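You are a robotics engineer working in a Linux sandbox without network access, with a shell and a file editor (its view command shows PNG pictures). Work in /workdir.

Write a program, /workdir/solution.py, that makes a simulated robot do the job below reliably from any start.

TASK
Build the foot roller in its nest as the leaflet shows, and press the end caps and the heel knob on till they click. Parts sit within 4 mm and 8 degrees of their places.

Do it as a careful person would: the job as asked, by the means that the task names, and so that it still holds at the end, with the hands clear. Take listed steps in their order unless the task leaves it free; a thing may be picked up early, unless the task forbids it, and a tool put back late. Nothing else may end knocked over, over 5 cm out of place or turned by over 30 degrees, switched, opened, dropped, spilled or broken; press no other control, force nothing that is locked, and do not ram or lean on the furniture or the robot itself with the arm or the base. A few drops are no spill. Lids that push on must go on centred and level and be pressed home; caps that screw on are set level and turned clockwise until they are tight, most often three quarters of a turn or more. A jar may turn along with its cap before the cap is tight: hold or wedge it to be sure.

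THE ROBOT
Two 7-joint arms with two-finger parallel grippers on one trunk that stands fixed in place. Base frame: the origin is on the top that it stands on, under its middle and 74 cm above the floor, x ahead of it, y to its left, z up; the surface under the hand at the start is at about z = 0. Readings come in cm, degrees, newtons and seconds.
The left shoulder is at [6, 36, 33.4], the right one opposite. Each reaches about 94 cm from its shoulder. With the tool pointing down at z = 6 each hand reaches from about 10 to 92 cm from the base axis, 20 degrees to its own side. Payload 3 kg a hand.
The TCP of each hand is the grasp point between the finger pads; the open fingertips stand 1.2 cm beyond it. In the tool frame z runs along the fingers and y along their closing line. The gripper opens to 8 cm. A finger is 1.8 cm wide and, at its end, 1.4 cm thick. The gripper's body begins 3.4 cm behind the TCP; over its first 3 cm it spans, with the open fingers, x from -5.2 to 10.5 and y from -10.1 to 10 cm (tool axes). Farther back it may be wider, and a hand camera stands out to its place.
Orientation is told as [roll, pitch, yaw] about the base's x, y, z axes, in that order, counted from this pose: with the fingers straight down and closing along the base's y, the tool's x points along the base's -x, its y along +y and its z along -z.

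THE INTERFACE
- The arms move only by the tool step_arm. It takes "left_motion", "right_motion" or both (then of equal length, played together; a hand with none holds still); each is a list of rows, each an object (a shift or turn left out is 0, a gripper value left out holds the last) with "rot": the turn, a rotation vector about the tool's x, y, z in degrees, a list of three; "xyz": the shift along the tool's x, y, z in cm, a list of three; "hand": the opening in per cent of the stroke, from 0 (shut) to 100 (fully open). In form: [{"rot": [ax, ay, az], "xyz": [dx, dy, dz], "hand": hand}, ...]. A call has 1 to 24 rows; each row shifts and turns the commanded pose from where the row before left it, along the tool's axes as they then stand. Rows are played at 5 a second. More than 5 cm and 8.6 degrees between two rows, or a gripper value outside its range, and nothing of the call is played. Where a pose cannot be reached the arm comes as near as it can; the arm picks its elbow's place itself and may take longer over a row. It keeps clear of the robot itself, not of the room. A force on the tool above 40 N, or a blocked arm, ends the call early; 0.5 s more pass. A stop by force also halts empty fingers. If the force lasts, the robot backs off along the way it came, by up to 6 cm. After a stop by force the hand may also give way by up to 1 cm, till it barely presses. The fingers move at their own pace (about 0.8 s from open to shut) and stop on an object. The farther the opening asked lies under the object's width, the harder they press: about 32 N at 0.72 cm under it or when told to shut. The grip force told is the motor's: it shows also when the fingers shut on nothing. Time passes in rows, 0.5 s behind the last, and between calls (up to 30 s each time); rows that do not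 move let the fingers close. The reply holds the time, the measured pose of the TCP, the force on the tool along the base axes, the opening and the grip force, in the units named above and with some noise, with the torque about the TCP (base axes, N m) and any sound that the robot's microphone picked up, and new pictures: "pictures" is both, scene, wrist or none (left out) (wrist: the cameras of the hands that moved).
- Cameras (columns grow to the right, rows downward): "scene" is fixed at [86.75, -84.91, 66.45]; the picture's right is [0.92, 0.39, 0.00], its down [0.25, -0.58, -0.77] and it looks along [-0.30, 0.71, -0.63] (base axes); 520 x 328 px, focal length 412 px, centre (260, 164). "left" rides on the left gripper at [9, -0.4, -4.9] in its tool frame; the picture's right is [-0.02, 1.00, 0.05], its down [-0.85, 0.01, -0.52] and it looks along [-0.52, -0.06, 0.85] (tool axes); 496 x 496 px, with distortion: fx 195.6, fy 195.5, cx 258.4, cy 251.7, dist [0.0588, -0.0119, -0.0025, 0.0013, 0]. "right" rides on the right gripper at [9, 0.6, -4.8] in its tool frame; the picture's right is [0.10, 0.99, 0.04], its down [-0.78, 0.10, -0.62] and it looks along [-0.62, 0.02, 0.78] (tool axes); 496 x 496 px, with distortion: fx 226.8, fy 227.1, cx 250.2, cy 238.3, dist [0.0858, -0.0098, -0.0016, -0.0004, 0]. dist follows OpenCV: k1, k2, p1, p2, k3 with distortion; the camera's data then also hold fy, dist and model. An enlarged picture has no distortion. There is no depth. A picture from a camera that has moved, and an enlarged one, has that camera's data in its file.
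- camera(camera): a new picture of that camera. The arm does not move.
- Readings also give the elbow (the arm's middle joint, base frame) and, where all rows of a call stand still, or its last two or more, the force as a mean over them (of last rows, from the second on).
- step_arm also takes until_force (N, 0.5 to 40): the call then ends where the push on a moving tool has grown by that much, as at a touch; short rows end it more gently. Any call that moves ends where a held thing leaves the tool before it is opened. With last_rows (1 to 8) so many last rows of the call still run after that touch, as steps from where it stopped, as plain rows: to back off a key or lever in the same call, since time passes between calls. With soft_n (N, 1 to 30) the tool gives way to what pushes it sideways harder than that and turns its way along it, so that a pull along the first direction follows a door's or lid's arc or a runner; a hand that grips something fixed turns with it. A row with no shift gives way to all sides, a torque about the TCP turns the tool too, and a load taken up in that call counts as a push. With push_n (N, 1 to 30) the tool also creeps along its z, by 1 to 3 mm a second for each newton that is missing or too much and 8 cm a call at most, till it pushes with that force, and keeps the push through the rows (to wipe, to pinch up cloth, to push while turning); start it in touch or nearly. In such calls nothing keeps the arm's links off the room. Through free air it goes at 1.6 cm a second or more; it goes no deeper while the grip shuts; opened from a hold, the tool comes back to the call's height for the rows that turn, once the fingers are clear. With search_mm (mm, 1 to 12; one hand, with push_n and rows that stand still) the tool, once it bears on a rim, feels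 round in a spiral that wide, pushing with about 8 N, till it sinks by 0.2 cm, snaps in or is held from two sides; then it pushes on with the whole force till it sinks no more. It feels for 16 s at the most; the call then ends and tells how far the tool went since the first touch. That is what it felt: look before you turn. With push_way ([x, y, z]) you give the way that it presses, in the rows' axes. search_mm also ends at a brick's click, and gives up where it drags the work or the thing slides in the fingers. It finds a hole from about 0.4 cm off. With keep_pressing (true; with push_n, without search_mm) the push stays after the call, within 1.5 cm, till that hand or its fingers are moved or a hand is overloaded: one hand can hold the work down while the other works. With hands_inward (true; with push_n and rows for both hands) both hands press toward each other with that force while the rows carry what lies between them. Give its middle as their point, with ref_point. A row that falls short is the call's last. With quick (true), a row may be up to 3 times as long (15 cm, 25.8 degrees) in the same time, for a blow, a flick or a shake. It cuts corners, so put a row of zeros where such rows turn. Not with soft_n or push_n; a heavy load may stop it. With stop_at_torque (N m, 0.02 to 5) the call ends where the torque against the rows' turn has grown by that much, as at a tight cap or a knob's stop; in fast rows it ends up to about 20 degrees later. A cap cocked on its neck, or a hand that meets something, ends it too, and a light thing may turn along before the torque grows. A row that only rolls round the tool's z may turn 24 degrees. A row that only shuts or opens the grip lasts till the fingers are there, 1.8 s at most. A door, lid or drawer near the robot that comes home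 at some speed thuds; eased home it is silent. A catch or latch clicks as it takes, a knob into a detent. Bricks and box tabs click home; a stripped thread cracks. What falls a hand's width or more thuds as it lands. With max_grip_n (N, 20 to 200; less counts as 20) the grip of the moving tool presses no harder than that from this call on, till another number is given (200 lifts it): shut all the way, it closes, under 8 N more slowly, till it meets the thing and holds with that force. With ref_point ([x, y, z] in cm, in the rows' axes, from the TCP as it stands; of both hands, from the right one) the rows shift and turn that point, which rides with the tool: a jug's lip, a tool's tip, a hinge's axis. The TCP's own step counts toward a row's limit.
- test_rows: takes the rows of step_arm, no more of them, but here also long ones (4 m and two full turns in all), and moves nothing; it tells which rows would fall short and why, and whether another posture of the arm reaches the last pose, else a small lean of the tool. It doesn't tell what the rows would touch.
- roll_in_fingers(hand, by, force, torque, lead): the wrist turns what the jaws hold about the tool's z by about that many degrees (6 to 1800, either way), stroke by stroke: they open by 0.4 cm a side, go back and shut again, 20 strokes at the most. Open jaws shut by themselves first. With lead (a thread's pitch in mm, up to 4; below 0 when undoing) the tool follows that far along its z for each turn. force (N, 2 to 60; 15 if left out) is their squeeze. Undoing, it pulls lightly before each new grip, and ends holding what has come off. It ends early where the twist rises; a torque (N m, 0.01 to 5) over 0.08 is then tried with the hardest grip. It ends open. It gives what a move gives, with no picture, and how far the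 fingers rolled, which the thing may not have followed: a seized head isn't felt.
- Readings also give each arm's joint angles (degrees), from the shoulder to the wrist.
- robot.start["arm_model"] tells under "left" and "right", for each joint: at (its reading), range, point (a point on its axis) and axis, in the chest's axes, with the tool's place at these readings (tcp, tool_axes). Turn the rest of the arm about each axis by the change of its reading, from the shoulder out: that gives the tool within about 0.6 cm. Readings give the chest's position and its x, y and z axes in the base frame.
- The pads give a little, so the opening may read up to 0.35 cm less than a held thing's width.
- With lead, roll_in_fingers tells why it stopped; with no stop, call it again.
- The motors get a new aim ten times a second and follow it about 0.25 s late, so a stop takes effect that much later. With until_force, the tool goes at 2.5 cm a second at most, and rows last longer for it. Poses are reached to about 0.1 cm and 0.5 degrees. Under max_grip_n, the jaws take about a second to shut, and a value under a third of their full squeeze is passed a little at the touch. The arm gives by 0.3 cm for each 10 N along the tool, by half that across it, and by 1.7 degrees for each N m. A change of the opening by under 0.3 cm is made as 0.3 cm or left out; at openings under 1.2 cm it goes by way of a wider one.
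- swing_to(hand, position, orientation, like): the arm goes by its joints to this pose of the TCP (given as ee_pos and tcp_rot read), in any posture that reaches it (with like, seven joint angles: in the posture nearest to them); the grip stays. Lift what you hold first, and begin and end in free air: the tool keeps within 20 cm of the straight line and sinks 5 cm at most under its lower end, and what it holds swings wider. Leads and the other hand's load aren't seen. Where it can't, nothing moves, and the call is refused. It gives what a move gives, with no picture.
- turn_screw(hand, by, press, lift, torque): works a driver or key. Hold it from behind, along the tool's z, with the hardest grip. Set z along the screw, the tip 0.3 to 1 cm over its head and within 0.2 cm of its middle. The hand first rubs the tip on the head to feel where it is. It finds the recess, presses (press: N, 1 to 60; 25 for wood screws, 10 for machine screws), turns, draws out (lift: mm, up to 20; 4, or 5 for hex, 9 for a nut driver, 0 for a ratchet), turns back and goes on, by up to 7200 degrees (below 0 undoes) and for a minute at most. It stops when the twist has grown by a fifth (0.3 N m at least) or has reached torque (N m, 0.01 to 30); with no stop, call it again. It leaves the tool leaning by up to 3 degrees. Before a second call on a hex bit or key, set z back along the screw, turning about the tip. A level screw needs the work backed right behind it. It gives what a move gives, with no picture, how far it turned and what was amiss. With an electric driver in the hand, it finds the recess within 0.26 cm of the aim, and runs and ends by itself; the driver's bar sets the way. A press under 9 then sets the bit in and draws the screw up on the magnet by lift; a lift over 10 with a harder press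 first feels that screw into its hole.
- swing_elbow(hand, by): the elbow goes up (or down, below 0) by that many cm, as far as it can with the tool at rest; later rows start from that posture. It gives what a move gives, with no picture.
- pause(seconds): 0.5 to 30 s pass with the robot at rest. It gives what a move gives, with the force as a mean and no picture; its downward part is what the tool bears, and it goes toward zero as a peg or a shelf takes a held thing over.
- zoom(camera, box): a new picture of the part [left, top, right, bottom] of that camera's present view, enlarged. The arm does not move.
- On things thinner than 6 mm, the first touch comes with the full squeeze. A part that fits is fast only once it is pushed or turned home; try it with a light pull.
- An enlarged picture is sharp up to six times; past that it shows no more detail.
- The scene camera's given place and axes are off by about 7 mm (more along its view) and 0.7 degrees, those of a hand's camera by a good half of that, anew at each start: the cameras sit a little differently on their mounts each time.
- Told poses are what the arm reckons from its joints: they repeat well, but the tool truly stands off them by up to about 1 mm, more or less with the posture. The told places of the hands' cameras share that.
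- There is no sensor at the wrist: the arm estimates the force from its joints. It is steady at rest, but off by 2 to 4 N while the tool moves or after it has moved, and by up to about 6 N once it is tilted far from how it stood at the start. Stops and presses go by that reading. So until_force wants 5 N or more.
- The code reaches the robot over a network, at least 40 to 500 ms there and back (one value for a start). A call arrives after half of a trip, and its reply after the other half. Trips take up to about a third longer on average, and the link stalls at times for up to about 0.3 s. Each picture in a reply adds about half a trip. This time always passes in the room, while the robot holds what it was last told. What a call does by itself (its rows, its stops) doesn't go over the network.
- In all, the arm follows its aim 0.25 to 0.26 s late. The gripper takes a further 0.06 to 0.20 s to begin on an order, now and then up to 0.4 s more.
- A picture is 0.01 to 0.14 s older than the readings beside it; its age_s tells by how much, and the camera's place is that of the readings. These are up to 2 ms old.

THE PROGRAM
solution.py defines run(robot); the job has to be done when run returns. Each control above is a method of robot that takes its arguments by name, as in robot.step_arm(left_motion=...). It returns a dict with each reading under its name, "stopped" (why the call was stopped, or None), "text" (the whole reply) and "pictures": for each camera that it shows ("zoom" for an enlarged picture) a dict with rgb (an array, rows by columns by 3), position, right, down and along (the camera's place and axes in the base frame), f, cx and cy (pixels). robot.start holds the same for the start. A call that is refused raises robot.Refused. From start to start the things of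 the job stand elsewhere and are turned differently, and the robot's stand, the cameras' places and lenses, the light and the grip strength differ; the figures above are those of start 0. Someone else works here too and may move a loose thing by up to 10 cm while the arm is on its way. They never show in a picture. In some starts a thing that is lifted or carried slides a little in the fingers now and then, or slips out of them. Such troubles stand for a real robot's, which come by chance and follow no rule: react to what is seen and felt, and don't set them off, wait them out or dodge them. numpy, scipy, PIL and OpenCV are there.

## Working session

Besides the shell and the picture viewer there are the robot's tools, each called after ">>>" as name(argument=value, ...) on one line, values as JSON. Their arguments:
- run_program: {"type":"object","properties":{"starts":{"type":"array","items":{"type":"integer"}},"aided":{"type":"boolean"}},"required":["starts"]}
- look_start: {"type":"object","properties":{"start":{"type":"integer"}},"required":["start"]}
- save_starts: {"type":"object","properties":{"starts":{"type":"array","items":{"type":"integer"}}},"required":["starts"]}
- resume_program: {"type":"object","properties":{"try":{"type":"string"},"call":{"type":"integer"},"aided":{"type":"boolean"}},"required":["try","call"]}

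Start 0 reads:
t: 0.0
left_ee_pos: [66.83, -1.24, 28.31]
left_tcp_rot: [0.0, 0.0, 0.0]
left_wrist_force: [0.0, 0.0, 0.1]
left_ft_torque: [0.0, 0.01, 0.01]
left_grip_width: 8.01
left_finger_force: 0.1
left_joint angles: [27.1, 32.4, 5.8, 79.7, -3.4, 68.1, 33.3]
left_elbow: [26.79, 24.4, 55.7]
right_ee_pos: [42.29, -49.73, 25.35]
right_tcp_rot: [0.0, 0.0, 0.0]
right_wrist_force: [0.0, 0.2, 0.1]
right_ft_torque: [-0.03, 0.0, 0.0]
right_grip_width: 8.01
right_finger_force: 0.0
right_joint angles: [-22.4, -21.5, 1.8, 153.9, 0.9, 47.6, -21.4]
right_elbow: [2.5, -34.3, 65.81]
chest position: [0.0, 0.0, 33.41]
chest axes: [[1.0, 0.0001, 0.0], [-0.0001, 1.0, 0.0], [0.0, 0.0, 1.0]]
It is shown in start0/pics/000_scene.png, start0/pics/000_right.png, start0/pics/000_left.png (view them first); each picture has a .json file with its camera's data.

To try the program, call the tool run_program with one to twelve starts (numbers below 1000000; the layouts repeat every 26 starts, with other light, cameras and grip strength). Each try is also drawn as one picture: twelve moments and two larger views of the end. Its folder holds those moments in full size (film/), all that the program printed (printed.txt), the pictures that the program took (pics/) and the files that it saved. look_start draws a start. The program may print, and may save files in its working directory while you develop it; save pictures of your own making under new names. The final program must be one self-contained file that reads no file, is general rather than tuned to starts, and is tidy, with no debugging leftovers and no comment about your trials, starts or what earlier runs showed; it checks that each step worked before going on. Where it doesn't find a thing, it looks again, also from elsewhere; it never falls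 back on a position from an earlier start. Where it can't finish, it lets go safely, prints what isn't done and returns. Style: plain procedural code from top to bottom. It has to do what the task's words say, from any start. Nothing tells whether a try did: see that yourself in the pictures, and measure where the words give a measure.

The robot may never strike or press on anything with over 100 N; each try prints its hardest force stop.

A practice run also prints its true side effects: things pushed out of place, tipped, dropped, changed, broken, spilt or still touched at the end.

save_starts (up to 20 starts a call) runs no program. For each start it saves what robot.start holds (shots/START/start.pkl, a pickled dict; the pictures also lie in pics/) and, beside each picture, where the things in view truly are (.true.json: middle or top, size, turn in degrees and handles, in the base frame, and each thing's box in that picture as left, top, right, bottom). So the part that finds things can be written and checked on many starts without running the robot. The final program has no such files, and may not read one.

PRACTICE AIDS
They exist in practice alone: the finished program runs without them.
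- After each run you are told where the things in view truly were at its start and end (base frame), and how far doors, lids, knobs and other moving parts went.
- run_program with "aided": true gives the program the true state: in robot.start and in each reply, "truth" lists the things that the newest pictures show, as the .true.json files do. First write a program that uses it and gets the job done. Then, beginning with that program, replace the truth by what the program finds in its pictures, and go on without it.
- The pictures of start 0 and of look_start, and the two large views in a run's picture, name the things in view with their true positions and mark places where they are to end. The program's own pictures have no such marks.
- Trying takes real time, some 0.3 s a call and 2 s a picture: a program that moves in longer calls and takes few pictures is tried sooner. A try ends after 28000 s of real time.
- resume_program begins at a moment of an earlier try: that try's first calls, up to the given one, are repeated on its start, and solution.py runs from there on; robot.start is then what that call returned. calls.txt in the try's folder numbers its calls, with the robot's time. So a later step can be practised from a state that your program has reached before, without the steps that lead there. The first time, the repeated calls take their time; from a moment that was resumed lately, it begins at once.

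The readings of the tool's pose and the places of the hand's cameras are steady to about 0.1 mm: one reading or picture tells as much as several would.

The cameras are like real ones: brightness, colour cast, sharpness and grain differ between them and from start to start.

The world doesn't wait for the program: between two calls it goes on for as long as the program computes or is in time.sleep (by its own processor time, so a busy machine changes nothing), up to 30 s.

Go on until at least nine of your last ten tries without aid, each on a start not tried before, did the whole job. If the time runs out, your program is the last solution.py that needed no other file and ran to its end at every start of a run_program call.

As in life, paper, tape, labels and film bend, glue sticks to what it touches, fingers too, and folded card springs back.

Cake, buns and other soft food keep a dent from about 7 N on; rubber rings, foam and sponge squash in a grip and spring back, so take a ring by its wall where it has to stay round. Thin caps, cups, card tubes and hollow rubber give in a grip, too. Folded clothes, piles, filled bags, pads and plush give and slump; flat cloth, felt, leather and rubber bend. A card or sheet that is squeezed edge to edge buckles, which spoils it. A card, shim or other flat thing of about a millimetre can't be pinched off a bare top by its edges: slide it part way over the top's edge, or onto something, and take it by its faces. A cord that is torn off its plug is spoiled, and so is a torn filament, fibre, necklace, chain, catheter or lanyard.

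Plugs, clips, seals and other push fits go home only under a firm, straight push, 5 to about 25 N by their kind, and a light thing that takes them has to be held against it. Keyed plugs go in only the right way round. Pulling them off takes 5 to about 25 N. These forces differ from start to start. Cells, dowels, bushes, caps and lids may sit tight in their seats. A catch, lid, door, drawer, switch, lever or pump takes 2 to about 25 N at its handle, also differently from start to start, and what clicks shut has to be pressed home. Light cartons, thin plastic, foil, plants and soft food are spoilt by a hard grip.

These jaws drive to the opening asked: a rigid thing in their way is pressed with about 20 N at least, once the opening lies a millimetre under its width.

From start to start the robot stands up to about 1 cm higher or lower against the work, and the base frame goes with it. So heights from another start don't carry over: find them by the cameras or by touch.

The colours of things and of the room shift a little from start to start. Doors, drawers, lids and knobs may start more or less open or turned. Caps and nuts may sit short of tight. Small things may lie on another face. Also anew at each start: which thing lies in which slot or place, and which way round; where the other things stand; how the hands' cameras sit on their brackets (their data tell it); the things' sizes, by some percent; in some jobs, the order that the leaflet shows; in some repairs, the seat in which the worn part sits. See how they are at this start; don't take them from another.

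```bash
cd /workdir && ls -laR . | head -50 && cat start0/pics/*.json; nproc; free -g; python3 -c "import cv2, scipy, numpy; print(cv2.__version__, scipy.__version__, numpy.__version__)"
```

```text
.:
total 16
drwxr-xr-x  4 agent agent 4096 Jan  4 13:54 .
drwxr-xr-x 22 root  root  4096 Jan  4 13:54 ..
drwxr-xr-x  2 agent agent 4096 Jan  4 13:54 pics
drwxr-xr-x  3 agent agent 4096 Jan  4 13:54 start0

./pics:
total 8
drwxr-xr-x 2 agent agent 4096 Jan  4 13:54 .
drwxr-xr-x 4 agent agent 4096 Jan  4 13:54 ..

./start0:
total 12
drwxr-xr-x 3 agent agent 4096 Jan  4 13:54 .
drwxr-xr-x 4 agent agent 4096 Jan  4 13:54 ..
drwxr-xr-x 2 agent agent 4096 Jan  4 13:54 pics

./start0/pics:
total 912
drwxr-xr-x 2 agent agent   4096 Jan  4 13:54 .
drwxr-xr-x 3 agent agent   4096 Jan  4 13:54 ..
-rw-r--r-- 1 agent agent    272 Jan  1  1970 000_left.json
-rw-r--r-- 1 agent agent 324862 Jan  1  1970 000_left.png
-rw-r--r-- 1 agent agent    277 Jan  1  1970 000_right.json
-rw-r--r-- 1 agent agent 275800 Jan  1  1970 000_right.png
-rw-r--r-- 1 agent agent    195 Jan  1  1970 000_scene.json
-rw-r--r-- 1 agent agent 305673 Jan  1  1970 000_scene.png
{"position": [57.8, -1.57, 33.25], "right": [0.0178, 0.9984, -0.0527], "down": [0.8541, 0.0123, 0.52], "along": [0.5198, -0.0543, -0.8525], "f": 195.6, "cx": 258.4, "cy": 251.7, "fy": 195.5, "dist": [0.0588, -0.0119, -0.0025, 0.0013, 0], "model": "radial", "age_s": 0.019}{"position": [33.27, -49.15, 30.23], "right": [-0.0966, 0.9943, -0.0445], "down": [0.7786, 0.1033, 0.6191], "along": [0.6201, 0.0251, -0.7842], "f": 226.8, "cx": 250.2, "cy": 238.3, "fy": 227.1, "dist": [0.0858, -0.0098, -0.0016, -0.0004, 0], "model": "radial", "age_s": 0.044}{"position": [86.75, -84.91, 66.45], "right": [0.9213, 0.3888, 0.0], "down": [0.2467, -0.5846, -0.7729],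 "along": [-0.3005, 0.7121, -0.6345], "f": 412.2, "cx": 260.0, "cy": 164.0, "age_s": 0.069}2
               total        used        free      shared  buff/cache   available
Mem:               3           0           3           0           0           3
Swap:              0           0           0
4.12.0 1.16.1 2.3.5
```

View /workdir/start0/pics/000_scene.png

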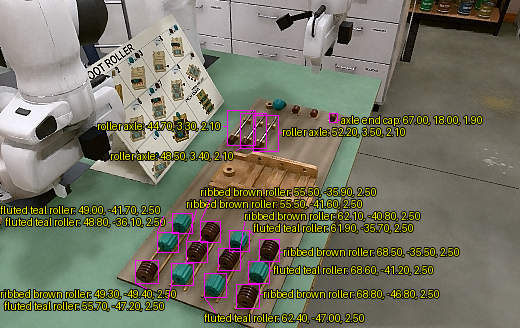

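View /workdir/start0/pics/000_right.png

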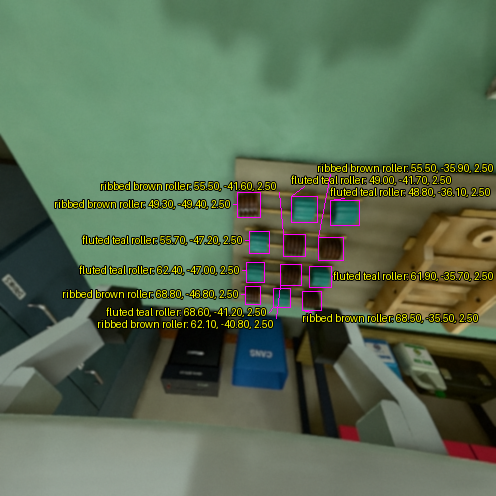

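View /workdir/start0/pics/000_left.png

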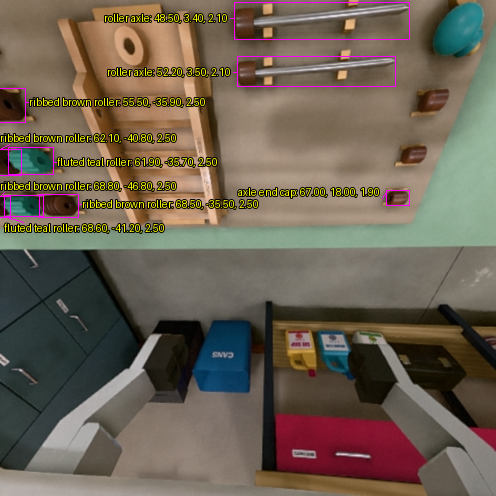

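>>> save_starts(starts=[0,1,2,3,4,5,6,7,8,9,10,11,12])

```text
shots/0: start.pkl, pics/000_scene.true.json, pics/000_right.true.json, pics/000_left.true.json
shots/1: start.pkl, pics/000_scene.true.json, pics/000_right.true.json, pics/000_left.true.json
shots/2: start.pkl, pics/000_scene.true.json, pics/000_right.true.json, pics/000_left.true.json
shots/3: start.pkl, pics/000_scene.true.json, pics/000_right.true.json, pics/000_left.true.json
shots/4: start.pkl, pics/000_scene.true.json, pics/000_right.true.json, pics/000_left.true.json
shots/5: start.pkl, pics/000_scene.true.json, pics/000_right.true.json, pics/000_left.true.json
shots/6: start.pkl, pics/000_scene.true.json, pics/000_right.true.json, pics/000_left.true.json
shots/7: start.pkl, pics/000_scene.true.json, pics/000_right.true.json, pics/000_left.true.json
shots/8: start.pkl, pics/000_scene.true.json, pics/000_right.true.json, pics/000_left.true.json
shots/9: start.pkl, pics/000_scene.true.json, pics/000_right.true.json, pics/000_left.true.json
shots/10: start.pkl, pics/000_scene.true.json, pics/000_right.true.json, pics/000_left.true.json
shots/11: start.pkl, pics/000_scene.true.json, pics/000_right.true.json, pics/000_left.true.json
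shots/12: start.pkl, pics/000_scene.true.json, pics/000_right.true.json, pics/000_left.true.json
```

```bash
cd /workdir && ls shots/0/pics; cat shots/0/pics/000_scene.true.json; echo; cat shots/0/pics/000_left.true.json; python3 -c "
import pickle
d=pickle.load(open('shots/0/start.pkl','rb'))
for k,v in d.items():
    if k!='pictures': print(k,':',v)
print({k:{a:b for a,b in v.items() if a!='rgb'} for k,v in d['pictures'].items()})
"
```

```text
000_left.json
000_left.png
000_left.true.json
000_right.json
000_right.png
000_right.true.json
000_scene.json
000_scene.png
000_scene.true.json
{"time_s": 0.0, "things": [{"name": "ribbed brown roller", "centre": [68.8, -46.8, 2.5], "size": [3.4, 3.3, 2.8], "yaw": 4.0, "tilt": 90, "foot_top_z": [0.8, 4.3], "box": [236, 284, 259, 308]}, {"name": "fluted teal roller", "centre": [68.6, -41.2, 2.5], "size": [3.4, 3.3, 2.8], "yaw": 2.0, "tilt": 90, "foot_top_z": [0.6, 4.5], "box": [248, 261, 269, 283]}, {"name": "fluted teal roller", "centre": [61.9, -35.7, 2.5], "size": [3.4, 3.3, 2.8], "yaw": 2.0, "tilt": 90, "foot_top_z": [0.6, 4.5], "box": [229, 230, 249, 251]}, {"name": "ribbed brown roller", "centre": [68.5, -35.5, 2.5], "size": [3.4, 3.3, 2.8], "yaw": 2.0, "tilt": 90, "foot_top_z": [0.6, 4.5], "box": [259, 239, 279, 261]}, {"name": "roller axle", "centre": [52.2, 3.5, 2.1], "size": [2.1, 2.1, 17.3], "yaw": -178.0, "tilt": 90, "foot_top_z": [0.8, 3.3], "box": [253, 115, 278, 151]}, {"name": "fluted teal roller", "centre": [48.8, -36.1, 2.5], "size": [3.4, 3.3, 2.8], "yaw": -174.0, "tilt": 90, "foot_top_z": [0.8, 4.3], "box": [172, 213, 192, 233]}, {"name": "ribbed brown roller", "centre": [62.1, -40.8, 2.5], "size": [3.4, 3.3, 2.8], "yaw": -5.0, "tilt": 90, "foot_top_z": [0.7, 4.3], "box": [218, 248, 240, 270]}, {"name": "ribbed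 brown roller", "centre": [49.3, -49.4, 2.5], "size": [3.4, 3.3, 2.8], "yaw": -175.0, "tilt": 90, "foot_top_z": [0.8, 4.3], "box": [135, 260, 158, 283]}, {"name": "fluted teal roller", "centre": [55.7, -47.2, 2.5], "size": [3.4, 3.3, 2.8], "yaw": 2.0, "tilt": 90, "foot_top_z": [0.6, 4.5], "box": [171, 263, 193, 285]}, {"name": "roller axle", "centre": [48.5, 3.4, 2.1], "size": [2.1, 2.1, 17.3], "yaw": -178.0, "tilt": 90, "foot_top_z": [0.8, 3.3], "box": [240, 113, 266, 148]}, {"name": "ribbed brown roller", "centre": [55.5, -41.6, 2.5], "size": [3.4, 3.3, 2.8], "yaw": 2.0, "tilt": 90, "foot_top_z": [0.6, 4.5], "box": [186, 241, 207, 262]}, {"name": "fluted teal roller", "centre": [62.4, -47.0, 2.5], "size": [3.4, 3.3, 2.8], "yaw": -178.0, "tilt": 90, "foot_top_z": [0.7, 4.3], "box": [204, 273, 226, 297]}, {"name": "fluted teal roller", "centre": [49.0, -41.7, 2.5], "size": [3.4, 3.3, 2.8], "yaw": 4.0, "tilt": 90, "foot_top_z": [0.6, 4.4], "box": [157, 232, 178, 252]}, {"name": "ribbed brown roller", "centre": [55.5, -35.9, 2.5], "size": [3.4, 3.3, 2.8], "yaw": -178.0, "tilt": 90, "foot_top_z": [0.7, 4.3], "box": [200, 221, 220, 242]}, {"name": "roller axle", "centre": [44.7, 3.3, 2.1], "size": [2.1, 2.1, 17.3], "yaw": -178.0, "tilt": 90, "foot_top_z": [0.8, 3.3], "box": [227, 110, 255, 145]}, {"name": "axle end cap", "centre": [67.0, 18.0, 1.9], "size": [2.1, 2.1, 2.1], "yaw": 2.0, "tilt": 90, "foot_top_z": [0.7, 3.0], "box": [329, 113, 337, 122]}]}
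{"time_s": 0.0, "things": [{"name": "ribbed brown roller", "centre": [68.8, -46.8, 2.5], "size": [3.4, 3.3, 2.8], "yaw": 4.0, "tilt": 90, "foot_top_z": [0.8, 4.3], "box": [-2, 196, 10, 217]}, {"name": "fluted teal roller", "centre": [68.6, -41.2, 2.5], "size": [3.4, 3.3, 2.8], "yaw": 2.0, "tilt": 90, "foot_top_z": [0.6, 4.5], "box": [4, 195, 43, 216]}, {"name": "fluted teal roller", "centre": [61.9, -35.7, 2.5], "size": [3.4, 3.3, 2.8], "yaw": 2.0, "tilt": 90, "foot_top_z": [0.6, 4.5], "box": [8, 147, 53, 174]}, {"name": "ribbed brown roller", "centre": [68.5, -35.5, 2.5], "size": [3.4, 3.3, 2.8], "yaw": 2.0, "tilt": 90, "foot_top_z": [0.6, 4.5], "box": [39, 194, 78, 217]}, {"name": "roller axle", "centre": [52.2, 3.5, 2.1], "size": [2.1, 2.1, 17.3], "yaw": -178.0, "tilt": 90, "foot_top_z": [0.8, 3.3], "box": [237, 56, 395, 86]}, {"name": "fluted teal roller", "centre": [48.8, -36.1, 2.5], "size": [3.4, 3.3, 2.8], "yaw": -174.0, "tilt": 90, "foot_top_z": [0.8, 4.3]}, {"name": "ribbed brown roller", "centre": [62.1, -40.8, 2.5], "size": [3.4, 3.3, 2.8], "yaw": -5.0, "tilt": 90, "foot_top_z": [0.7, 4.3], "box": [-3, 149, 21, 175]}, {"name": "ribbed brown roller", "centre": [49.3, -49.4, 2.5], "size": [3.4, 3.3, 2.8], "yaw": -175.0, "tilt": 90, "foot_top_z": [0.8, 4.3]}, {"name": "fluted teal roller", "centre": [55.7, -47.2, 2.5], "size": [3.4, 3.3, 2.8], "yaw": 2.0, "tilt": 90, "foot_top_z": [0.6, 4.5]}, {"name": "roller axle", "centre": [48.5, 3.4, 2.1], "size": [2.1, 2.1, 17.3], "yaw": -178.0, "tilt": 90, "foot_top_z": [0.8, 3.3], "box": [234, 2, 409, 39]}, {"name": "ribbed brown roller", "centre": [55.5, -41.6, 2.5], "size": [3.4, 3.3, 2.8], "yaw": 2.0, "tilt": 90, "foot_top_z": [0.6, 4.5]}, {"name": "fluted teal roller", "centre": [62.4, -47.0, 2.5], "size": [3.4, 3.3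, 2.8], "yaw": -178.0, "tilt": 90, "foot_top_z": [0.7, 4.3]}, {"name": "fluted teal roller", "centre": [49.0, -41.7, 2.5], "size": [3.4, 3.3, 2.8], "yaw": 4.0, "tilt": 90, "foot_top_z": [0.6, 4.4]}, {"name": "ribbed brown roller", "centre": [55.5, -35.9, 2.5], "size": [3.4, 3.3, 2.8], "yaw": -178.0, "tilt": 90, "foot_top_z": [0.7, 4.3], "box": [-5, 88, 25, 122]}, {"name": "roller axle", "centre": [44.7, 3.3, 2.1], "size": [2.1, 2.1, 17.3], "yaw": -178.0, "tilt": 90, "foot_top_z": [0.8, 3.3]}, {"name": "axle end cap", "centre": [67.0, 18.0, 1.9], "size": [2.1, 2.1, 2.1], "yaw": 2.0, "tilt": 90, "foot_top_z": [0.7, 3.0], "box": [386, 190, 409, 205]}]}stopped : None
text : t: 0.0
left_ee_pos: [66.83, -1.24, 28.31]
left_tcp_rot: [0.0, 0.0, 0.0]
left_wrist_force: [0.0, 0.0, 0.1]
left_ft_torque: [0.0, 0.01, 0.01]
left_grip_width: 8.01
left_finger_force: 0.1
left_joint angles: [27.1, 32.4, 5.8, 79.7, -3.4, 68.1, 33.3]
left_elbow: [26.79, 24.4, 55.7]
right_ee_pos: [42.29, -49.73, 25.35]
right_tcp_rot: [0.0, 0.0, 0.0]
right_wrist_force: [0.0, 0.2, 0.1]
right_ft_torque: [-0.03, 0.0, 0.0]
right_grip_width: 8.01
right_finger_force: 0.0
right_joint angles: [-22.4, -21.5, 1.8, 153.9, 0.9, 47.6, -21.4]
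right_elbow: [2.5, -34.3, 65.81]
chest position: [0.0, 0.0, 33.41]
chest axes: [[1.0, 0.0001, 0.0], [-0.0001, 1.0, 0.0], [0.0, 0.0, 1.0]]
t : 0.0
left_ee_pos : [66.83, -1.24, 28.31]
left_tcp_rot : [0.0, 0.0, 0.0]
left_wrist_force : [0.0, 0.0, 0.1]
left_ft_torque : [0.0, 0.01, 0.01]
left_grip_width : 8.01
left_finger_force : 0.1
left_joint angles : [27.1, 32.4, 5.8, 79.7, -3.4, 68.1, 33.3]
left_elbow : [26.79, 24.4, 55.7]
right_ee_pos : [42.29, -49.73, 25.35]
right_tcp_rot : [0.0, 0.0, 0.0]
right_wrist_force : [0.0, 0.2, 0.1]
right_ft_torque : [-0.03, 0.0, 0.0]
right_grip_width : 8.01
right_finger_force : 0.0
right_joint angles : [-22.4, -21.5, 1.8, 153.9, 0.9, 47.6, -21.4]
right_elbow : [2.5, -34.3, 65.81]
chest position : [0.0, 0.0, 33.41]
chest axes : [[1.0, 0.0001, 0.0], [-0.0001, 1.0, 0.0], [0.0, 0.0, 1.0]]
arm_model : {'left': {'at': [27.09, 32.36, 5.81, 79.73, -3.35, 68.06, 33.25], 'range': [[-164.0, 164.0], [-99.0, 99.0], [-164.0, 164.0], [6.0, 174.0], [-164.0, 164.0], [-33.0, 179.0], [-209.0, 119.0]], 'point': [[6.0, 36.0, 0.0], [6.0, 36.0, 0.0], [21.06, 28.3, 26.7], [26.85, 24.4, 22.3], [59.48, 3.58, 15.61], [59.48, 3.58, 15.61], [66.84, -1.24, 4.92]], 'axis': [[0.0, 0.0, -1.0], [0.4553, 0.8903, 0.0], [-0.4765, 0.2437, -0.8447], [0.5291, 0.8468, -0.0542], [-0.7758, 0.5087, 0.3733], [0.5483, 0.8363, 0.0001], [-0.0004, 0.0002, 1.0]], 'slides': [False, False, False, False, False, False, False], 'tcp': [66.84, -1.25, -5.08], 'tool_axes': [[-1.0, 0.0, -0.0004], [0.0, 1.0, -0.0002], [0.0004, -0.0002, -1.0]]}, 'right': {'at': [-22.44, -21.55, 1.76, 153.92, 0.89, 47.59, -21.41], 'range': [[-164.0, 164.0], [-99.0, 99.0], [-164.0, 164.0], [6.0, 174.0], [-164.0, 164.0], [-33.0, 179.0], [-209.0, 119.0]], 'point': [[6.0, -36.0, 0.0], [6.0, -36.0, 0.0], [-4.73, -31.57, 29.4],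 [2.46, -34.26, 32.42], [34.09, -46.52, 12.63], [34.09, -46.52, 12.63], [42.29, -49.73, 1.94]], 'axis': [[0.0, 0.0, 1.0], [0.3818, 0.9243, 0.0], [-0.3394, 0.1402, 0.9301], [0.3552, 0.9347, -0.0113], [0.6878, -0.2695, -0.674], [0.3649, 0.931, 0.0002], [0.0006, 0.0, -1.0]], 'slides': [False, False, False, False, False, False, False], 'tcp': [42.3, -49.73, -8.06], 'tool_axes': [[-1.0, -0.0001, -0.0006], [-0.0001, 1.0, 0.0], [0.0006, 0.0, -1.0]]}}
{'scene': {'position': array([ 86.75, -84.91,  66.45]), 'right': array([0.9213, 0.3888, 0.    ]), 'down': array([ 0.2467, -0.5846, -0.7729]), 'along': array([-0.3005,  0.7121, -0.6345]), 'f': 412.2, 'cx': 260.0, 'cy': 164.0, 'age_s': 0.069}, 'right': {'position': array([ 33.27, -49.15,  30.23]), 'right': array([-0.0966,  0.9943, -0.0445]), 'down': array([0.7786, 0.1033, 0.6191]), 'along': array([ 0.6201,  0.0251, -0.7842]), 'f': 226.8, 'cx': 250.2, 'cy': 238.3, 'fy': 227.1, 'dist': array([ 0.0858, -0.0098, -0.0016, -0.0004,  0.    ]), 'model': 'radial', 'age_s': 0.044}, 'left': {'position': array([57.8 , -1.57, 33.25]), 'right': array([ 0.0178,  0.9984, -0.0527]), 'down': array([0.8541, 0.0123, 0.52  ]), 'along': array([ 0.5198, -0.0543, -0.8525]), 'f': 195.6, 'cx': 258.4, 'cy': 251.7, 'fy': 195.5, 'dist': array([ 0.0588, -0.0119, -0.0025,  0.0013,  0.    ]), 'model': 'radial', 'age_s': 0.019}}
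```

```bash
cd /workdir && mkdir -p v && python3 -c "
from PIL import Image
ims=[Image.open(f'shots/{i}/pics/000_scene.png') for i in range(12)]
W,H=ims[0].size
o=Image.new('RGB',(W*3,H*4))
for i,m in enumerate(ims): o.paste(m,((i%3)*W,(i//3)*H))
o.save('v/scenes.png')
"
```

```text
(no output)
```

View /workdir/v/scenes.png

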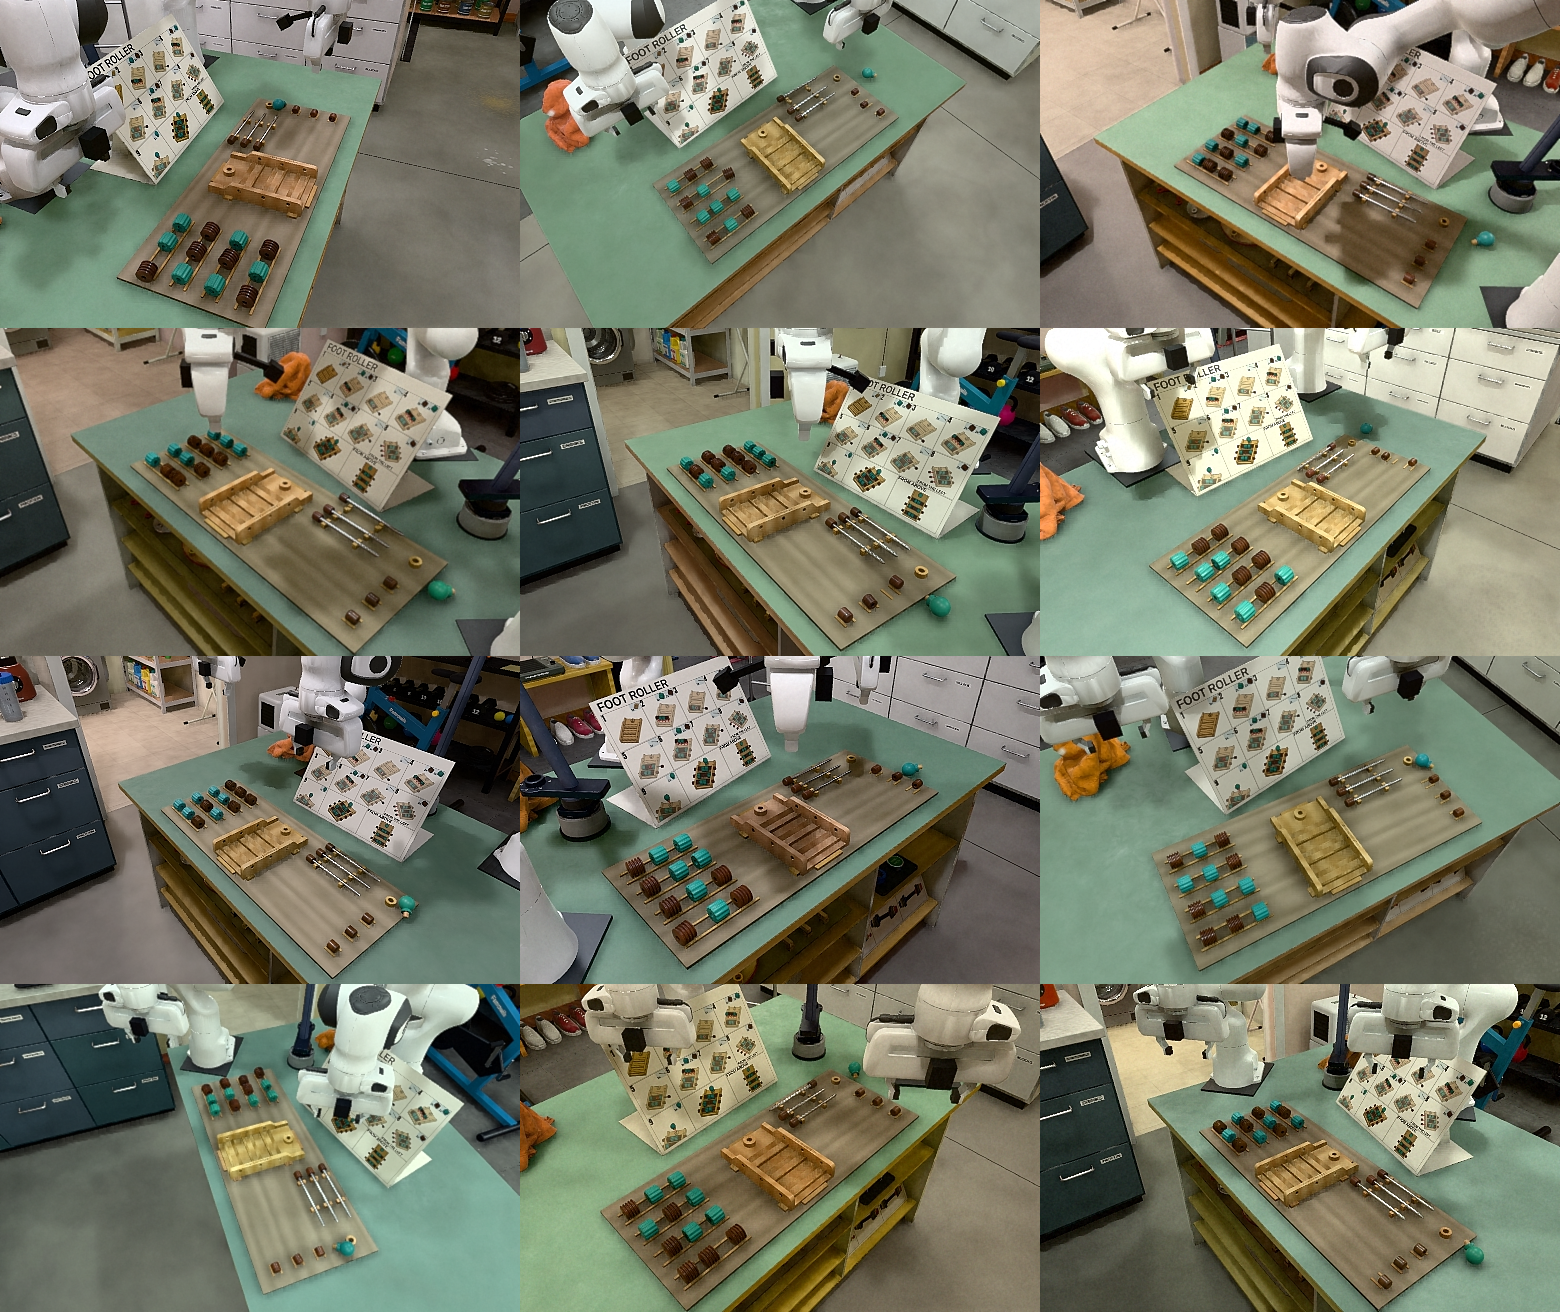

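```bash
cd /workdir && python3 -c "
import pickle, json
for i in range(13):
    d=pickle.load(open(f'shots/{i}/start.pkl','rb'))
    print(i,'L',d['left_ee_pos'],d['left_tcp_rot'],'R',d['right_ee_pos'],d['right_tcp_rot'],'chest',d['chest position'],d['arm_model']['left']['point'][0],d['arm_model']['right']['point'][0],d['arm_model']['left']['axis'][0],d['arm_model']['right']['axis'][0], 'cam',d['pictures']['scene']['position'],d['pictures']['scene']['f'],d['pictures']['scene']['rgb'].shape)
    seen={}
    for c in ['scene','left','right']:
        for t in json.load(open(f'shots/{i}/pics/000_{c}.true.json'))['things']:
            seen[(t['name'],tuple(t.get('centre',t.get('top',[]))))]=t
    for k in sorted(seen):
        t=seen[k]
        print('    ',{a:b for a,b in t.items() if a!='box'})
" > truths.txt; grep -v roller\' truths.txt | cut -c1-330
cat > solution.py <<'E'
def run(robot):
    robot.zoom(camera='scene', box=[90,10,280,175])
    robot.zoom(camera='scene', box=[105,45,185,125])
    robot.zoom(camera='scene', box=[175,15,265,105])
    robot.zoom(camera='scene', box=[125,90,205,170])
    robot.zoom(camera='scene', box=[195,60,275,140])
    robot.zoom(camera='scene', box=[210,140,335,235])
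    robot.zoom(camera='scene', box=[260,85,380,160])
    robot.zoom(camera='scene', box=[120,185,265,310])
E
```

```text
0 L [66.83, -1.24, 28.31] [0.0, 0.0, 0.0] R [42.29, -49.73, 25.35] [0.0, 0.0, 0.0] chest [0.0, 0.0, 33.41] [6.0, 36.0, 0.0] [6.0, -36.0, 0.0] [0.0, 0.0, -1.0] [0.0, 0.0, 1.0] cam [ 86.75 -84.91  66.45] 412.2 (328, 520, 3)
     {'name': 'axle end cap', 'centre': [67.0, 18.0, 1.9], 'size': [2.1, 2.1, 2.1], 'yaw': 2.0, 'tilt': 90, 'foot_top_z': [0.7, 3.0]}
     {'name': 'roller axle', 'centre': [44.7, 3.3, 2.1], 'size': [2.1, 2.1, 17.3], 'yaw': -178.0, 'tilt': 90, 'foot_top_z': [0.8, 3.3]}
     {'name': 'roller axle', 'centre': [48.5, 3.4, 2.1], 'size': [2.1, 2.1, 17.3], 'yaw': -178.0, 'tilt': 90, 'foot_top_z': [0.8, 3.3]}
     {'name': 'roller axle', 'centre': [52.2, 3.5, 2.1], 'size': [2.1, 2.1, 17.3], 'yaw': -178.0, 'tilt': 90, 'foot_top_z': [0.8, 3.3]}
1 L [55.66, 3.11, 27.94] [0.1, 0.0, 0.0] R [42.33, -53.5, 25.77] [0.0, 0.0, 0.0] chest [-0.0, -0.0, 33.42] [6.0, 36.0, 0.0] [6.0, -36.0, 0.0] [0.0, 0.0, -1.0] [0.0, 0.0, 1.0] cam [101.03 -58.01  89.59] 353.4 (328, 520, 3)
     {'name': 'axle end cap', 'centre': [66.7, 10.8, 1.3], 'size': [2.1, 2.1, 2.1], 'yaw': -179.0, 'tilt': 90, 'foot_top_z': [0.2, 2.5]}
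     {'name': 'roller axle', 'centre': [42.4, -2.9, 1.0], 'size': [2.1, 2.1, 17.2], 'yaw': 165.0, 'tilt': 92, 'foot_top_z': [-0.5, 2.6]}
     {'name': 'roller axle', 'centre': [48.3, -3.6, 1.5], 'size': [2.1, 2.1, 17.2], 'yaw': -179.0, 'tilt': 90, 'foot_top_z': [0.3, 2.7]}
     {'name': 'roller axle', 'centre': [52.0, -3.5, 1.5], 'size': [2.1, 2.1, 17.2], 'yaw': -179.0, 'tilt': 90, 'foot_top_z': [0.3, 2.7]}
2 L [54.37, 14.61, 26.04] [0.0, 0.0, 0.0] R [63.31, -26.66, 29.78] [0.0, 0.0, 0.0] chest [-0.0, 0.02, 33.39] [6.0, 36.0, 0.0] [6.0, -36.0, 0.0] [0.0, 0.0, -1.0] [0.0, 0.0, 1.0] cam [54.41 75.85 80.01] 425.5 (328, 520, 3)
     {'name': 'axle end cap', 'centre': [31.0, 25.7, 1.7], 'size': [2.0, 2.0, 2.0], 'yaw': 55.0, 'tilt': 90, 'foot_top_z': [0.5, 2.9]}
     {'name': 'roller axle', 'centre': [29.6, -0.7, 1.9], 'size': [2.0, 2.0, 17.1], 'yaw': -125.0, 'tilt': 90, 'foot_top_z': [0.7, 3.1]}
     {'name': 'roller axle', 'centre': [31.7, 2.4, 1.9], 'size': [2.0, 2.0, 17.1], 'yaw': -125.0, 'tilt': 90, 'foot_top_z': [0.7, 3.1]}
     {'name': 'roller axle', 'centre': [33.8, 5.4, 1.9], 'size': [2.0, 2.0, 17.1], 'yaw': -125.0, 'tilt': 90, 'foot_top_z': [0.7, 3.1]}
3 L [58.4, 8.46, 33.24] [0.0, 0.0, 0.0] R [54.54, -34.35, 34.8] [0.0, 0.0, 0.0] chest [-0.01, 0.0, 33.4] [6.0, 36.0, 0.0] [6.0, -36.0, 0.0] [0.0, 0.0, -1.0] [0.0, 0.0, 1.0] cam [52.51 75.91 68.11] 440.7 (328, 520, 3)
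     {'name': 'axle end cap', 'centre': [34.9, 26.5, 1.5], 'size': [2.1, 2.1, 2.1], 'yaw': 41.0, 'tilt': 90, 'foot_top_z': [0.4, 2.7]}
     {'name': 'roller axle', 'centre': [25.4, -1.9, 1.2], 'size': [2.1, 2.1, 17.8], 'yaw': -154.0, 'tilt': 92, 'foot_top_z': [-0.4, 2.8]}
     {'name': 'roller axle', 'centre': [29.8, 2.7, 1.7], 'size': [2.1, 2.1, 17.8], 'yaw': -139.0, 'tilt': 90, 'foot_top_z': [0.5, 3.0]}
     {'name': 'roller axle', 'centre': [32.7, 5.2, 1.7], 'size': [2.1, 2.1, 17.8], 'yaw': -139.0, 'tilt': 90, 'foot_top_z': [0.5, 3.0]}
4 L [50.21, 12.79, 33.73] [0.0, 0.0, -0.1] R [48.79, -38.13, 27.23] [0.0, 0.0, -0.1] chest [-0.01, -0.01, 33.41] [6.0, 36.0, 0.0] [6.0, -36.0, 0.0] [0.0, 0.0, -1.0] [0.0, 0.0, 1.0] cam [57.58 78.15 61.3 ] 428.7 (328, 520, 3)
     {'name': 'axle end cap', 'centre': [42.4, 26.6, 1.5], 'size': [2.2, 2.2, 2.2], 'yaw': 32.0, 'tilt': 90, 'foot_top_z': [0.2, 2.7]}
     {'name': 'roller axle', 'centre': [29.9, 1.3, 1.7], 'size': [2.2, 2.2, 18.3], 'yaw': -148.0, 'tilt': 90, 'foot_top_z': [0.4, 3.0]}
     {'name': 'roller axle', 'centre': [33.3, 3.4, 1.7], 'size': [2.2, 2.2, 18.3], 'yaw': -148.0, 'tilt': 90, 'foot_top_z': [0.4, 3.0]}
     {'name': 'roller axle', 'centre': [36.7, 5.5, 1.7], 'size': [2.2, 2.2, 18.3], 'yaw': -148.0, 'tilt': 90, 'foot_top_z': [0.4, 3.0]}
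5 L [55.61, 6.83, 30.74] [0.0, -0.1, 0.0] R [39.03, -38.56, 33.29] [0.0, 0.1, -0.1] chest [0.0, 0.01, 33.4] [6.0, 36.0, 0.0] [6.0, -36.0, 0.0] [0.0, 0.0, -1.0] [0.0, 0.0, 1.0] cam [108.03 -74.63  64.17] 407.3 (328, 520, 3)
     {'name': 'axle end cap', 'centre': [65.0, 16.1, 1.1], 'size': [2.0, 2.0, 2.0], 'yaw': -178.0, 'tilt': 90, 'foot_top_z': [-0.1, 2.3]}
     {'name': 'roller axle', 'centre': [43.9, -1.0, 1.3], 'size': [2.0, 2.0, 17.0], 'yaw': 4.0, 'tilt': 90, 'foot_top_z': [0.1, 2.5]}
     {'name': 'roller axle', 'centre': [47.6, -0.8, 1.3], 'size': [2.0, 2.0, 17.0], 'yaw': -176.0, 'tilt': 90, 'foot_top_z': [0.1, 2.5]}
     {'name': 'roller axle', 'centre': [51.3, -0.5, 1.3], 'size': [2.0, 2.0, 17.0], 'yaw': -176.0, 'tilt': 90, 'foot_top_z': [0.1, 2.5]}
6 L [52.29, -5.39, 33.42] [0.1, 0.0, 0.0] R [43.17, -54.89, 35.6] [0.0, 0.0, 0.0] chest [-0.01, 0.01, 33.41] [6.0, 36.0, 0.0] [6.0, -36.0, 0.0] [0.0, 0.0, -1.0] [0.0, 0.0, 1.0] cam [109.37  42.07  69.3 ] 364.6 (328, 520, 3)
     {'name': 'axle end cap', 'centre': [66.5, 17.0, 1.5], 'size': [2.2, 2.2, 2.2], 'yaw': -2.0, 'tilt': 90, 'foot_top_z': [0.3, 2.7]}
     {'name': 'roller axle', 'centre': [42.2, 3.1, 1.7], 'size': [2.2, 2.2, 18.2], 'yaw': 178.0, 'tilt': 90, 'foot_top_z': [0.4, 3.0]}
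     {'name': 'roller axle', 'centre': [46.1, 3.0, 1.7], 'size': [2.2, 2.2, 18.2], 'yaw': 178.0, 'tilt': 90, 'foot_top_z': [0.4, 3.0]}
     {'name': 'roller axle', 'centre': [50.1, 2.8, 1.7], 'size': [2.2, 2.2, 18.2], 'yaw': 178.0, 'tilt': 90, 'foot_top_z': [0.4, 3.0]}
7 L [62.08, 20.45, 25.04] [0.0, 0.0, 0.0] R [47.81, -19.14, 34.5] [0.0, 0.0, -0.1] chest [0.01, -0.01, 33.4] [6.0, 36.0, 0.0] [6.0, -36.0, 0.0] [0.0, 0.0, -1.0] [0.0, 0.0, 1.0] cam [ 49.64 -78.09  62.49] 450.6 (328, 520, 3)
     {'name': 'axle end cap', 'centre': [78.6, 19.9, 1.0], 'size': [2.1, 2.1, 2.1], 'yaw': -40.0, 'tilt': 90, 'foot_top_z': [-0.2, 2.3]}
     {'name': 'roller axle', 'centre': [51.0, 24.6, 1.2], 'size': [2.1, 2.1, 17.8], 'yaw': 136.0, 'tilt': 90, 'foot_top_z': [0.0, 2.5]}
     {'name': 'roller axle', 'centre': [53.3, 21.3, 1.2], 'size': [2.1, 2.1, 17.8], 'yaw': 136.0, 'tilt': 90, 'foot_top_z': [0.0, 2.5]}
     {'name': 'roller axle', 'centre': [56.1, 18.6, 1.2], 'size': [2.1, 2.1, 17.8], 'yaw': 136.0, 'tilt': 90, 'foot_top_z': [0.0, 2.5]}
8 L [55.67, -5.98, 33.81] [0.0, 0.0, 0.0] R [43.51, -54.61, 32.77] [0.0, 0.0, 0.0] chest [0.0, -0.01, 33.4] [6.0, 36.0, 0.0] [6.0, -36.0, 0.0] [0.0, 0.0, -1.0] [0.0, 0.0, 1.0] cam [106.19 -48.93  85.39] 419.0 (328, 520, 3)
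     {'name': 'axle end cap', 'centre': [67.3, 13.6, 1.3], 'size': [2.1, 2.1, 2.1], 'yaw': 4.0, 'tilt': 90, 'foot_top_z': [0.1, 2.4]}
     {'name': 'roller axle', 'centre': [45.2, -2.4, 1.5], 'size': [2.1, 2.1, 17.6], 'yaw': -176.0, 'tilt': 90, 'foot_top_z': [0.2, 2.7]}
     {'name': 'roller axle', 'centre': [49.0, -2.1, 1.5], 'size': [2.1, 2.1, 17.6], 'yaw': -176.0, 'tilt': 90, 'foot_top_z': [0.2, 2.7]}
     {'name': 'roller axle', 'centre': [52.8, -1.8, 1.5], 'size': [2.1, 2.1, 17.6], 'yaw': -176.0, 'tilt': 90, 'foot_top_z': [0.2, 2.7]}
9 L [54.09, 14.37, 27.32] [0.0, 0.0, -0.1] R [43.82, -34.83, 32.96] [0.0, 0.0, 0.0] chest [0.02, -0.0, 33.41] [6.0, 36.0, 0.0] [6.0, -36.0, 0.0] [0.0, 0.0, -1.0] [0.0, 0.0, 1.0] cam [109.35   7.74  83.12] 335.6 (328, 520, 3)
     {'name': 'axle end cap', 'centre': [83.1, 6.5, 1.4], 'size': [2.2, 2.2, 2.2], 'yaw': -57.0, 'tilt': 90, 'foot_top_z': [0.1, 2.6]}
     {'name': 'roller axle', 'centre': [57.7, 18.5, 1.6], 'size': [2.2, 2.2, 18.2], 'yaw': 123.0, 'tilt': 90, 'foot_top_z': [0.3, 2.9]}
     {'name': 'roller axle', 'centre': [59.9, 15.2, 1.6], 'size': [2.2, 2.2, 18.2], 'yaw': 123.0, 'tilt': 90, 'foot_top_z': [0.3, 2.9]}
     {'name': 'roller axle', 'centre': [62.0, 11.8, 1.6], 'size': [2.2, 2.2, 18.2], 'yaw': 123.0, 'tilt': 90, 'foot_top_z': [0.3, 2.9]}
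10 L [66.71, 20.47, 34.55] [0.0, 0.0, 0.0] R [50.55, -30.24, 27.24] [0.0, 0.1, 0.0] chest [0.0, 0.01, 33.41] [6.0, 36.0, 0.0] [6.0, -36.0, 0.0] [0.0, 0.0, -1.0] [0.0, 0.0, 1.0] cam [122.     3.81  74.42] 433.5 (328, 520, 3)
     {'name': 'axle end cap', 'centre': [29.8, 24.8, 1.1], 'size': [2.2, 2.2, 2.2], 'yaw': -129.0, 'tilt': 90, 'foot_top_z': [-0.1, 2.2]}
     {'name': 'roller axle', 'centre': [26.5, -2.8, 1.3], 'size': [2.2, 2.2, 18.1], 'yaw': 51.0, 'tilt': 90, 'foot_top_z': [0.0, 2.5]}
     {'name': 'roller axle', 'centre': [29.0, 0.3, 1.3], 'size': [2.2, 2.2, 18.1], 'yaw': -129.0, 'tilt': 90, 'foot_top_z': [0.0, 2.5]}
     {'name': 'roller axle', 'centre': [31.4, 3.4, 1.3], 'size': [2.2, 2.2, 18.1], 'yaw': -129.0, 'tilt': 90, 'foot_top_z': [0.0, 2.5]}
11 L [56.97, 19.16, 33.02] [0.0, 0.0, 0.1] R [52.95, -27.47, 30.87] [0.0, 0.1, 0.0] chest [0.01, -0.01, 33.4] [6.0, 36.0, 0.0] [6.0, -36.0, 0.0] [0.0, 0.0, -1.0] [0.0, 0.0, 1.0] cam [136.28  17.51  69.42] 425.6 (328, 520, 3)
     {'name': 'axle end cap', 'centre': [82.3, 21.9, 1.1], 'size': [2.1, 2.1, 2.1], 'yaw': -41.0, 'tilt': 90, 'foot_top_z': [0.0, 2.3]}
     {'name': 'roller axle', 'centre': [55.0, 24.8, 1.3], 'size': [2.1, 2.1, 17.3], 'yaw': 140.0, 'tilt': 90, 'foot_top_z': [0.1, 2.5]}
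     {'name': 'roller axle', 'centre': [57.8, 22.4, 1.3], 'size': [2.1, 2.1, 17.3], 'yaw': 140.0, 'tilt': 90, 'foot_top_z': [0.1, 2.5]}
     {'name': 'roller axle', 'centre': [59.3, 18.5, 1.3], 'size': [2.1, 2.1, 17.3], 'yaw': 140.0, 'tilt': 90, 'foot_top_z': [0.1, 2.5]}
12 L [60.7, 21.43, 32.25] [0.0, 0.0, 0.1] R [32.71, -68.43, 27.01] [0.0, 0.0, -0.1] chest [0.01, -0.0, 33.39] [6.0, 36.0, 0.0] [6.0, -36.0, 0.0] [0.0, 0.0, -1.0] [0.0, 0.0, 1.0] cam [140.38 -41.52 108.8 ] 450.6 (328, 520, 3)
     {'name': 'axle end cap', 'centre': [37.8, 30.0, 1.8], 'size': [2.2, 2.2, 2.2], 'yaw': 36.0, 'tilt': 90, 'foot_top_z': [0.6, 3.0]}
     {'name': 'roller axle', 'centre': [26.5, 2.4, 1.5], 'size': [2.2, 2.2, 18.1], 'yaw': -154.0, 'tilt': 92, 'foot_top_z': [-0.2, 3.1]}
     {'name': 'roller axle', 'centre': [31.2, 6.2, 2.0], 'size': [2.2, 2.2, 18.1], 'yaw': -142.0, 'tilt': 90, 'foot_top_z': [0.7, 3.3]}
     {'name': 'roller axle', 'centre': [34.3, 8.7, 2.0], 'size': [2.2, 2.2, 18.1], 'yaw': -142.0, 'tilt': 90, 'foot_top_z': [0.7, 3.3]}
```

>>> run_program(starts=[5], aided=true)

```text
start 5: the program ran to its end; ended at 2 s after 8 calls; force stops 0; side effects: none; picture: runs/002_start5/film.png
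truly, at the start (base frame, cm): ribbed brown roller middle [62.5, -38.6, 1.7], turned 4.0 degrees; fluted teal roller middle [69.9, -49.2, 1.8], turned -176.0 degrees; fluted teal roller middle [56.6, -44.6, 1.8], turned -176.0 degrees; ribbed brown roller middle [56.2, -39.1, 1.8], turned -176.0 degrees; roller axle middle [51.3, -0.5, 1.3], turned -176.0 degrees; fluted teal roller middle [63.3, -49.7, 1.7], turned 4.0 degrees; ribbed brown roller middle [62.9, -44.1, 1.7], turned 4.0 degrees; ribbed brown roller middle [50.1, -45.1, 1.8], turned -176.0 degrees; fluted teal roller middle [56.8, -48.9, 1.7], turned 6.0 degrees; roller axle middle [47.6, -0.8, 1.3], turned -176.0 degrees; ribbed brown roller middle [69.3, -43.7, 1.7], turned 4.0 degrees; fluted teal roller middle [50.5, -50.6, 1.8], turned 0.0 degrees; fluted teal roller middle [68.9, -38.1, 1.7], turned 4.0 degrees; ribbed brown roller middle [49.6, -39.5, 1.7], turned 4.0 degrees; roller axle middle [43.9, -1.0, 1.3], turned 4.0 degrees; axle end cap middle [65.0, 16.1, 1.1], turned -178.0 degrees
truly, at the end (base frame, cm): ribbed brown roller middle [62.5, -38.6, 1.7], turned 4.0 degrees; fluted teal roller middle [69.9, -49.2, 1.8], turned -176.0 degrees; fluted teal roller middle [56.6, -44.6, 1.8], turned -176.0 degrees; ribbed brown roller middle [56.2, -39.1, 1.8], turned -176.0 degrees; roller axle middle [51.3, -0.5, 1.3], turned -176.0 degrees; fluted teal roller middle [63.3, -49.7, 1.7], turned 4.0 degrees; ribbed brown roller middle [62.9, -44.1, 1.7], turned 4.0 degrees; ribbed brown roller middle [50.1, -45.1, 1.8], turned -176.0 degrees; fluted teal roller middle [56.8, -48.9, 1.7], turned 6.0 degrees; roller axle middle [47.6, -0.8, 1.3], turned -176.0 degrees; ribbed brown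 roller middle [69.3, -43.7, 1.7], turned 4.0 degrees; fluted teal roller middle [50.5, -50.6, 1.8], turned 0.0 degrees; fluted teal roller middle [68.9, -38.1, 1.7], turned 4.0 degrees; ribbed brown roller middle [49.6, -39.5, 1.7], turned 4.0 degrees; roller axle middle [43.9, -1.0, 1.3], turned 4.0 degrees; axle end cap middle [65.0, 16.1, 1.1], turned -178.0 degrees
```

```bash
cd /workdir && ls -R runs/002_start5 | head -60; cat runs/002_start5/calls.txt; cat runs/002_start5/pics/001*.json
cat > solution.py <<'E'
def run(robot):
    for b in ([100,10,280,175],[110,40,190,120],[175,15,265,105],[125,90,205,170],[195,60,275,140],[210,140,335,235],[260,85,380,160],[120,185,265,310]):
        r=robot.zoom(camera='scene', box=b)
    print(r['text'], r.keys())
    print(r.get('truth'))
E
python3 -c "
from PIL import Image
import glob
for f in sorted(glob.glob('runs/002_start5/pics/*.png')): print(f, Image.open(f).size)"
```

```text
runs/002_start5:
calls.txt
film
film.png
pics
printed.txt
solution.py

runs/002_start5/film:
00_0s.png
01_0s.png
02_0s.png
03_0s.png
04_0s.png
05_0s.png
06_2s.png
07_2s.png
08_2s.png
09_2s.png
10_2s.png
11_2s.png

runs/002_start5/pics:
000_left.json
000_left.png
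000_right.json
000_right.png
000_scene.json
000_scene.png
001_zoom.json
001_zoom.png
002_zoom.json
002_zoom.png
003_zoom.json
003_zoom.png
004_zoom.json
004_zoom.png
005_zoom.json
005_zoom.png
006_zoom.json
006_zoom.png
007_zoom.json
007_zoom.png
008_zoom.json
008_zoom.png
1 0.1 s zoom
2 0.3 s zoom
3 0.5 s zoom
4 0.7 s zoom
5 0.9 s zoom
6 1.2 s zoom
7 1.4 s zoom
8 1.6 s zoom
{"position": [108.03, -74.63, 64.17], "right": [0.7192, 0.6948, 0.0], "down": [0.4219, -0.4367, -0.7945], "along": [-0.5521, 0.5714, -0.6072], "f": 809.6, "cx": 409.1, "cy": 306.1, "age_s": 0.039}runs/002_start5/pics/000_left.png (496, 496)
runs/002_start5/pics/000_right.png (496, 496)
runs/002_start5/pics/000_scene.png (520, 328)
runs/002_start5/pics/001_zoom.png (520, 328)
runs/002_start5/pics/002_zoom.png (520, 328)
runs/002_start5/pics/003_zoom.png (520, 328)
runs/002_start5/pics/004_zoom.png (520, 328)
runs/002_start5/pics/005_zoom.png (520, 328)
runs/002_start5/pics/006_zoom.png (520, 328)
runs/002_start5/pics/007_zoom.png (520, 328)
runs/002_start5/pics/008_zoom.png (520, 328)
```

```bash
cd /workdir && cat > solution.py <<'E'
def run(robot):
    for y in (15,50,85,120):
        for x in (105,160,215):
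            r=robot.zoom(camera='scene', box=[x,y,x+87,y+55])
    for b in ([215,145,335,225],[265,85,385,160],[110,185,265,300]):
        r=robot.zoom(camera='scene', box=b)
    print(r['text'], r.keys())
E
cat > mont.py <<'E'
import sys
from PIL import Image
out, cols = sys.argv[1], int(sys.argv[2])
ims=[Image.open(f).convert('RGB') for f in sys.argv[3:]]
W=max(m.size[0] for m in ims);H=max(m.size[1] for m in ims)
o=Image.new('RGB',(W*cols,H*((len(ims)+cols-1)//cols)))
for i,m in enumerate(ims): o.paste(m,((i%cols)*W,(i//cols)*H))
o.save(out)
E
```

```text
(no output)
```

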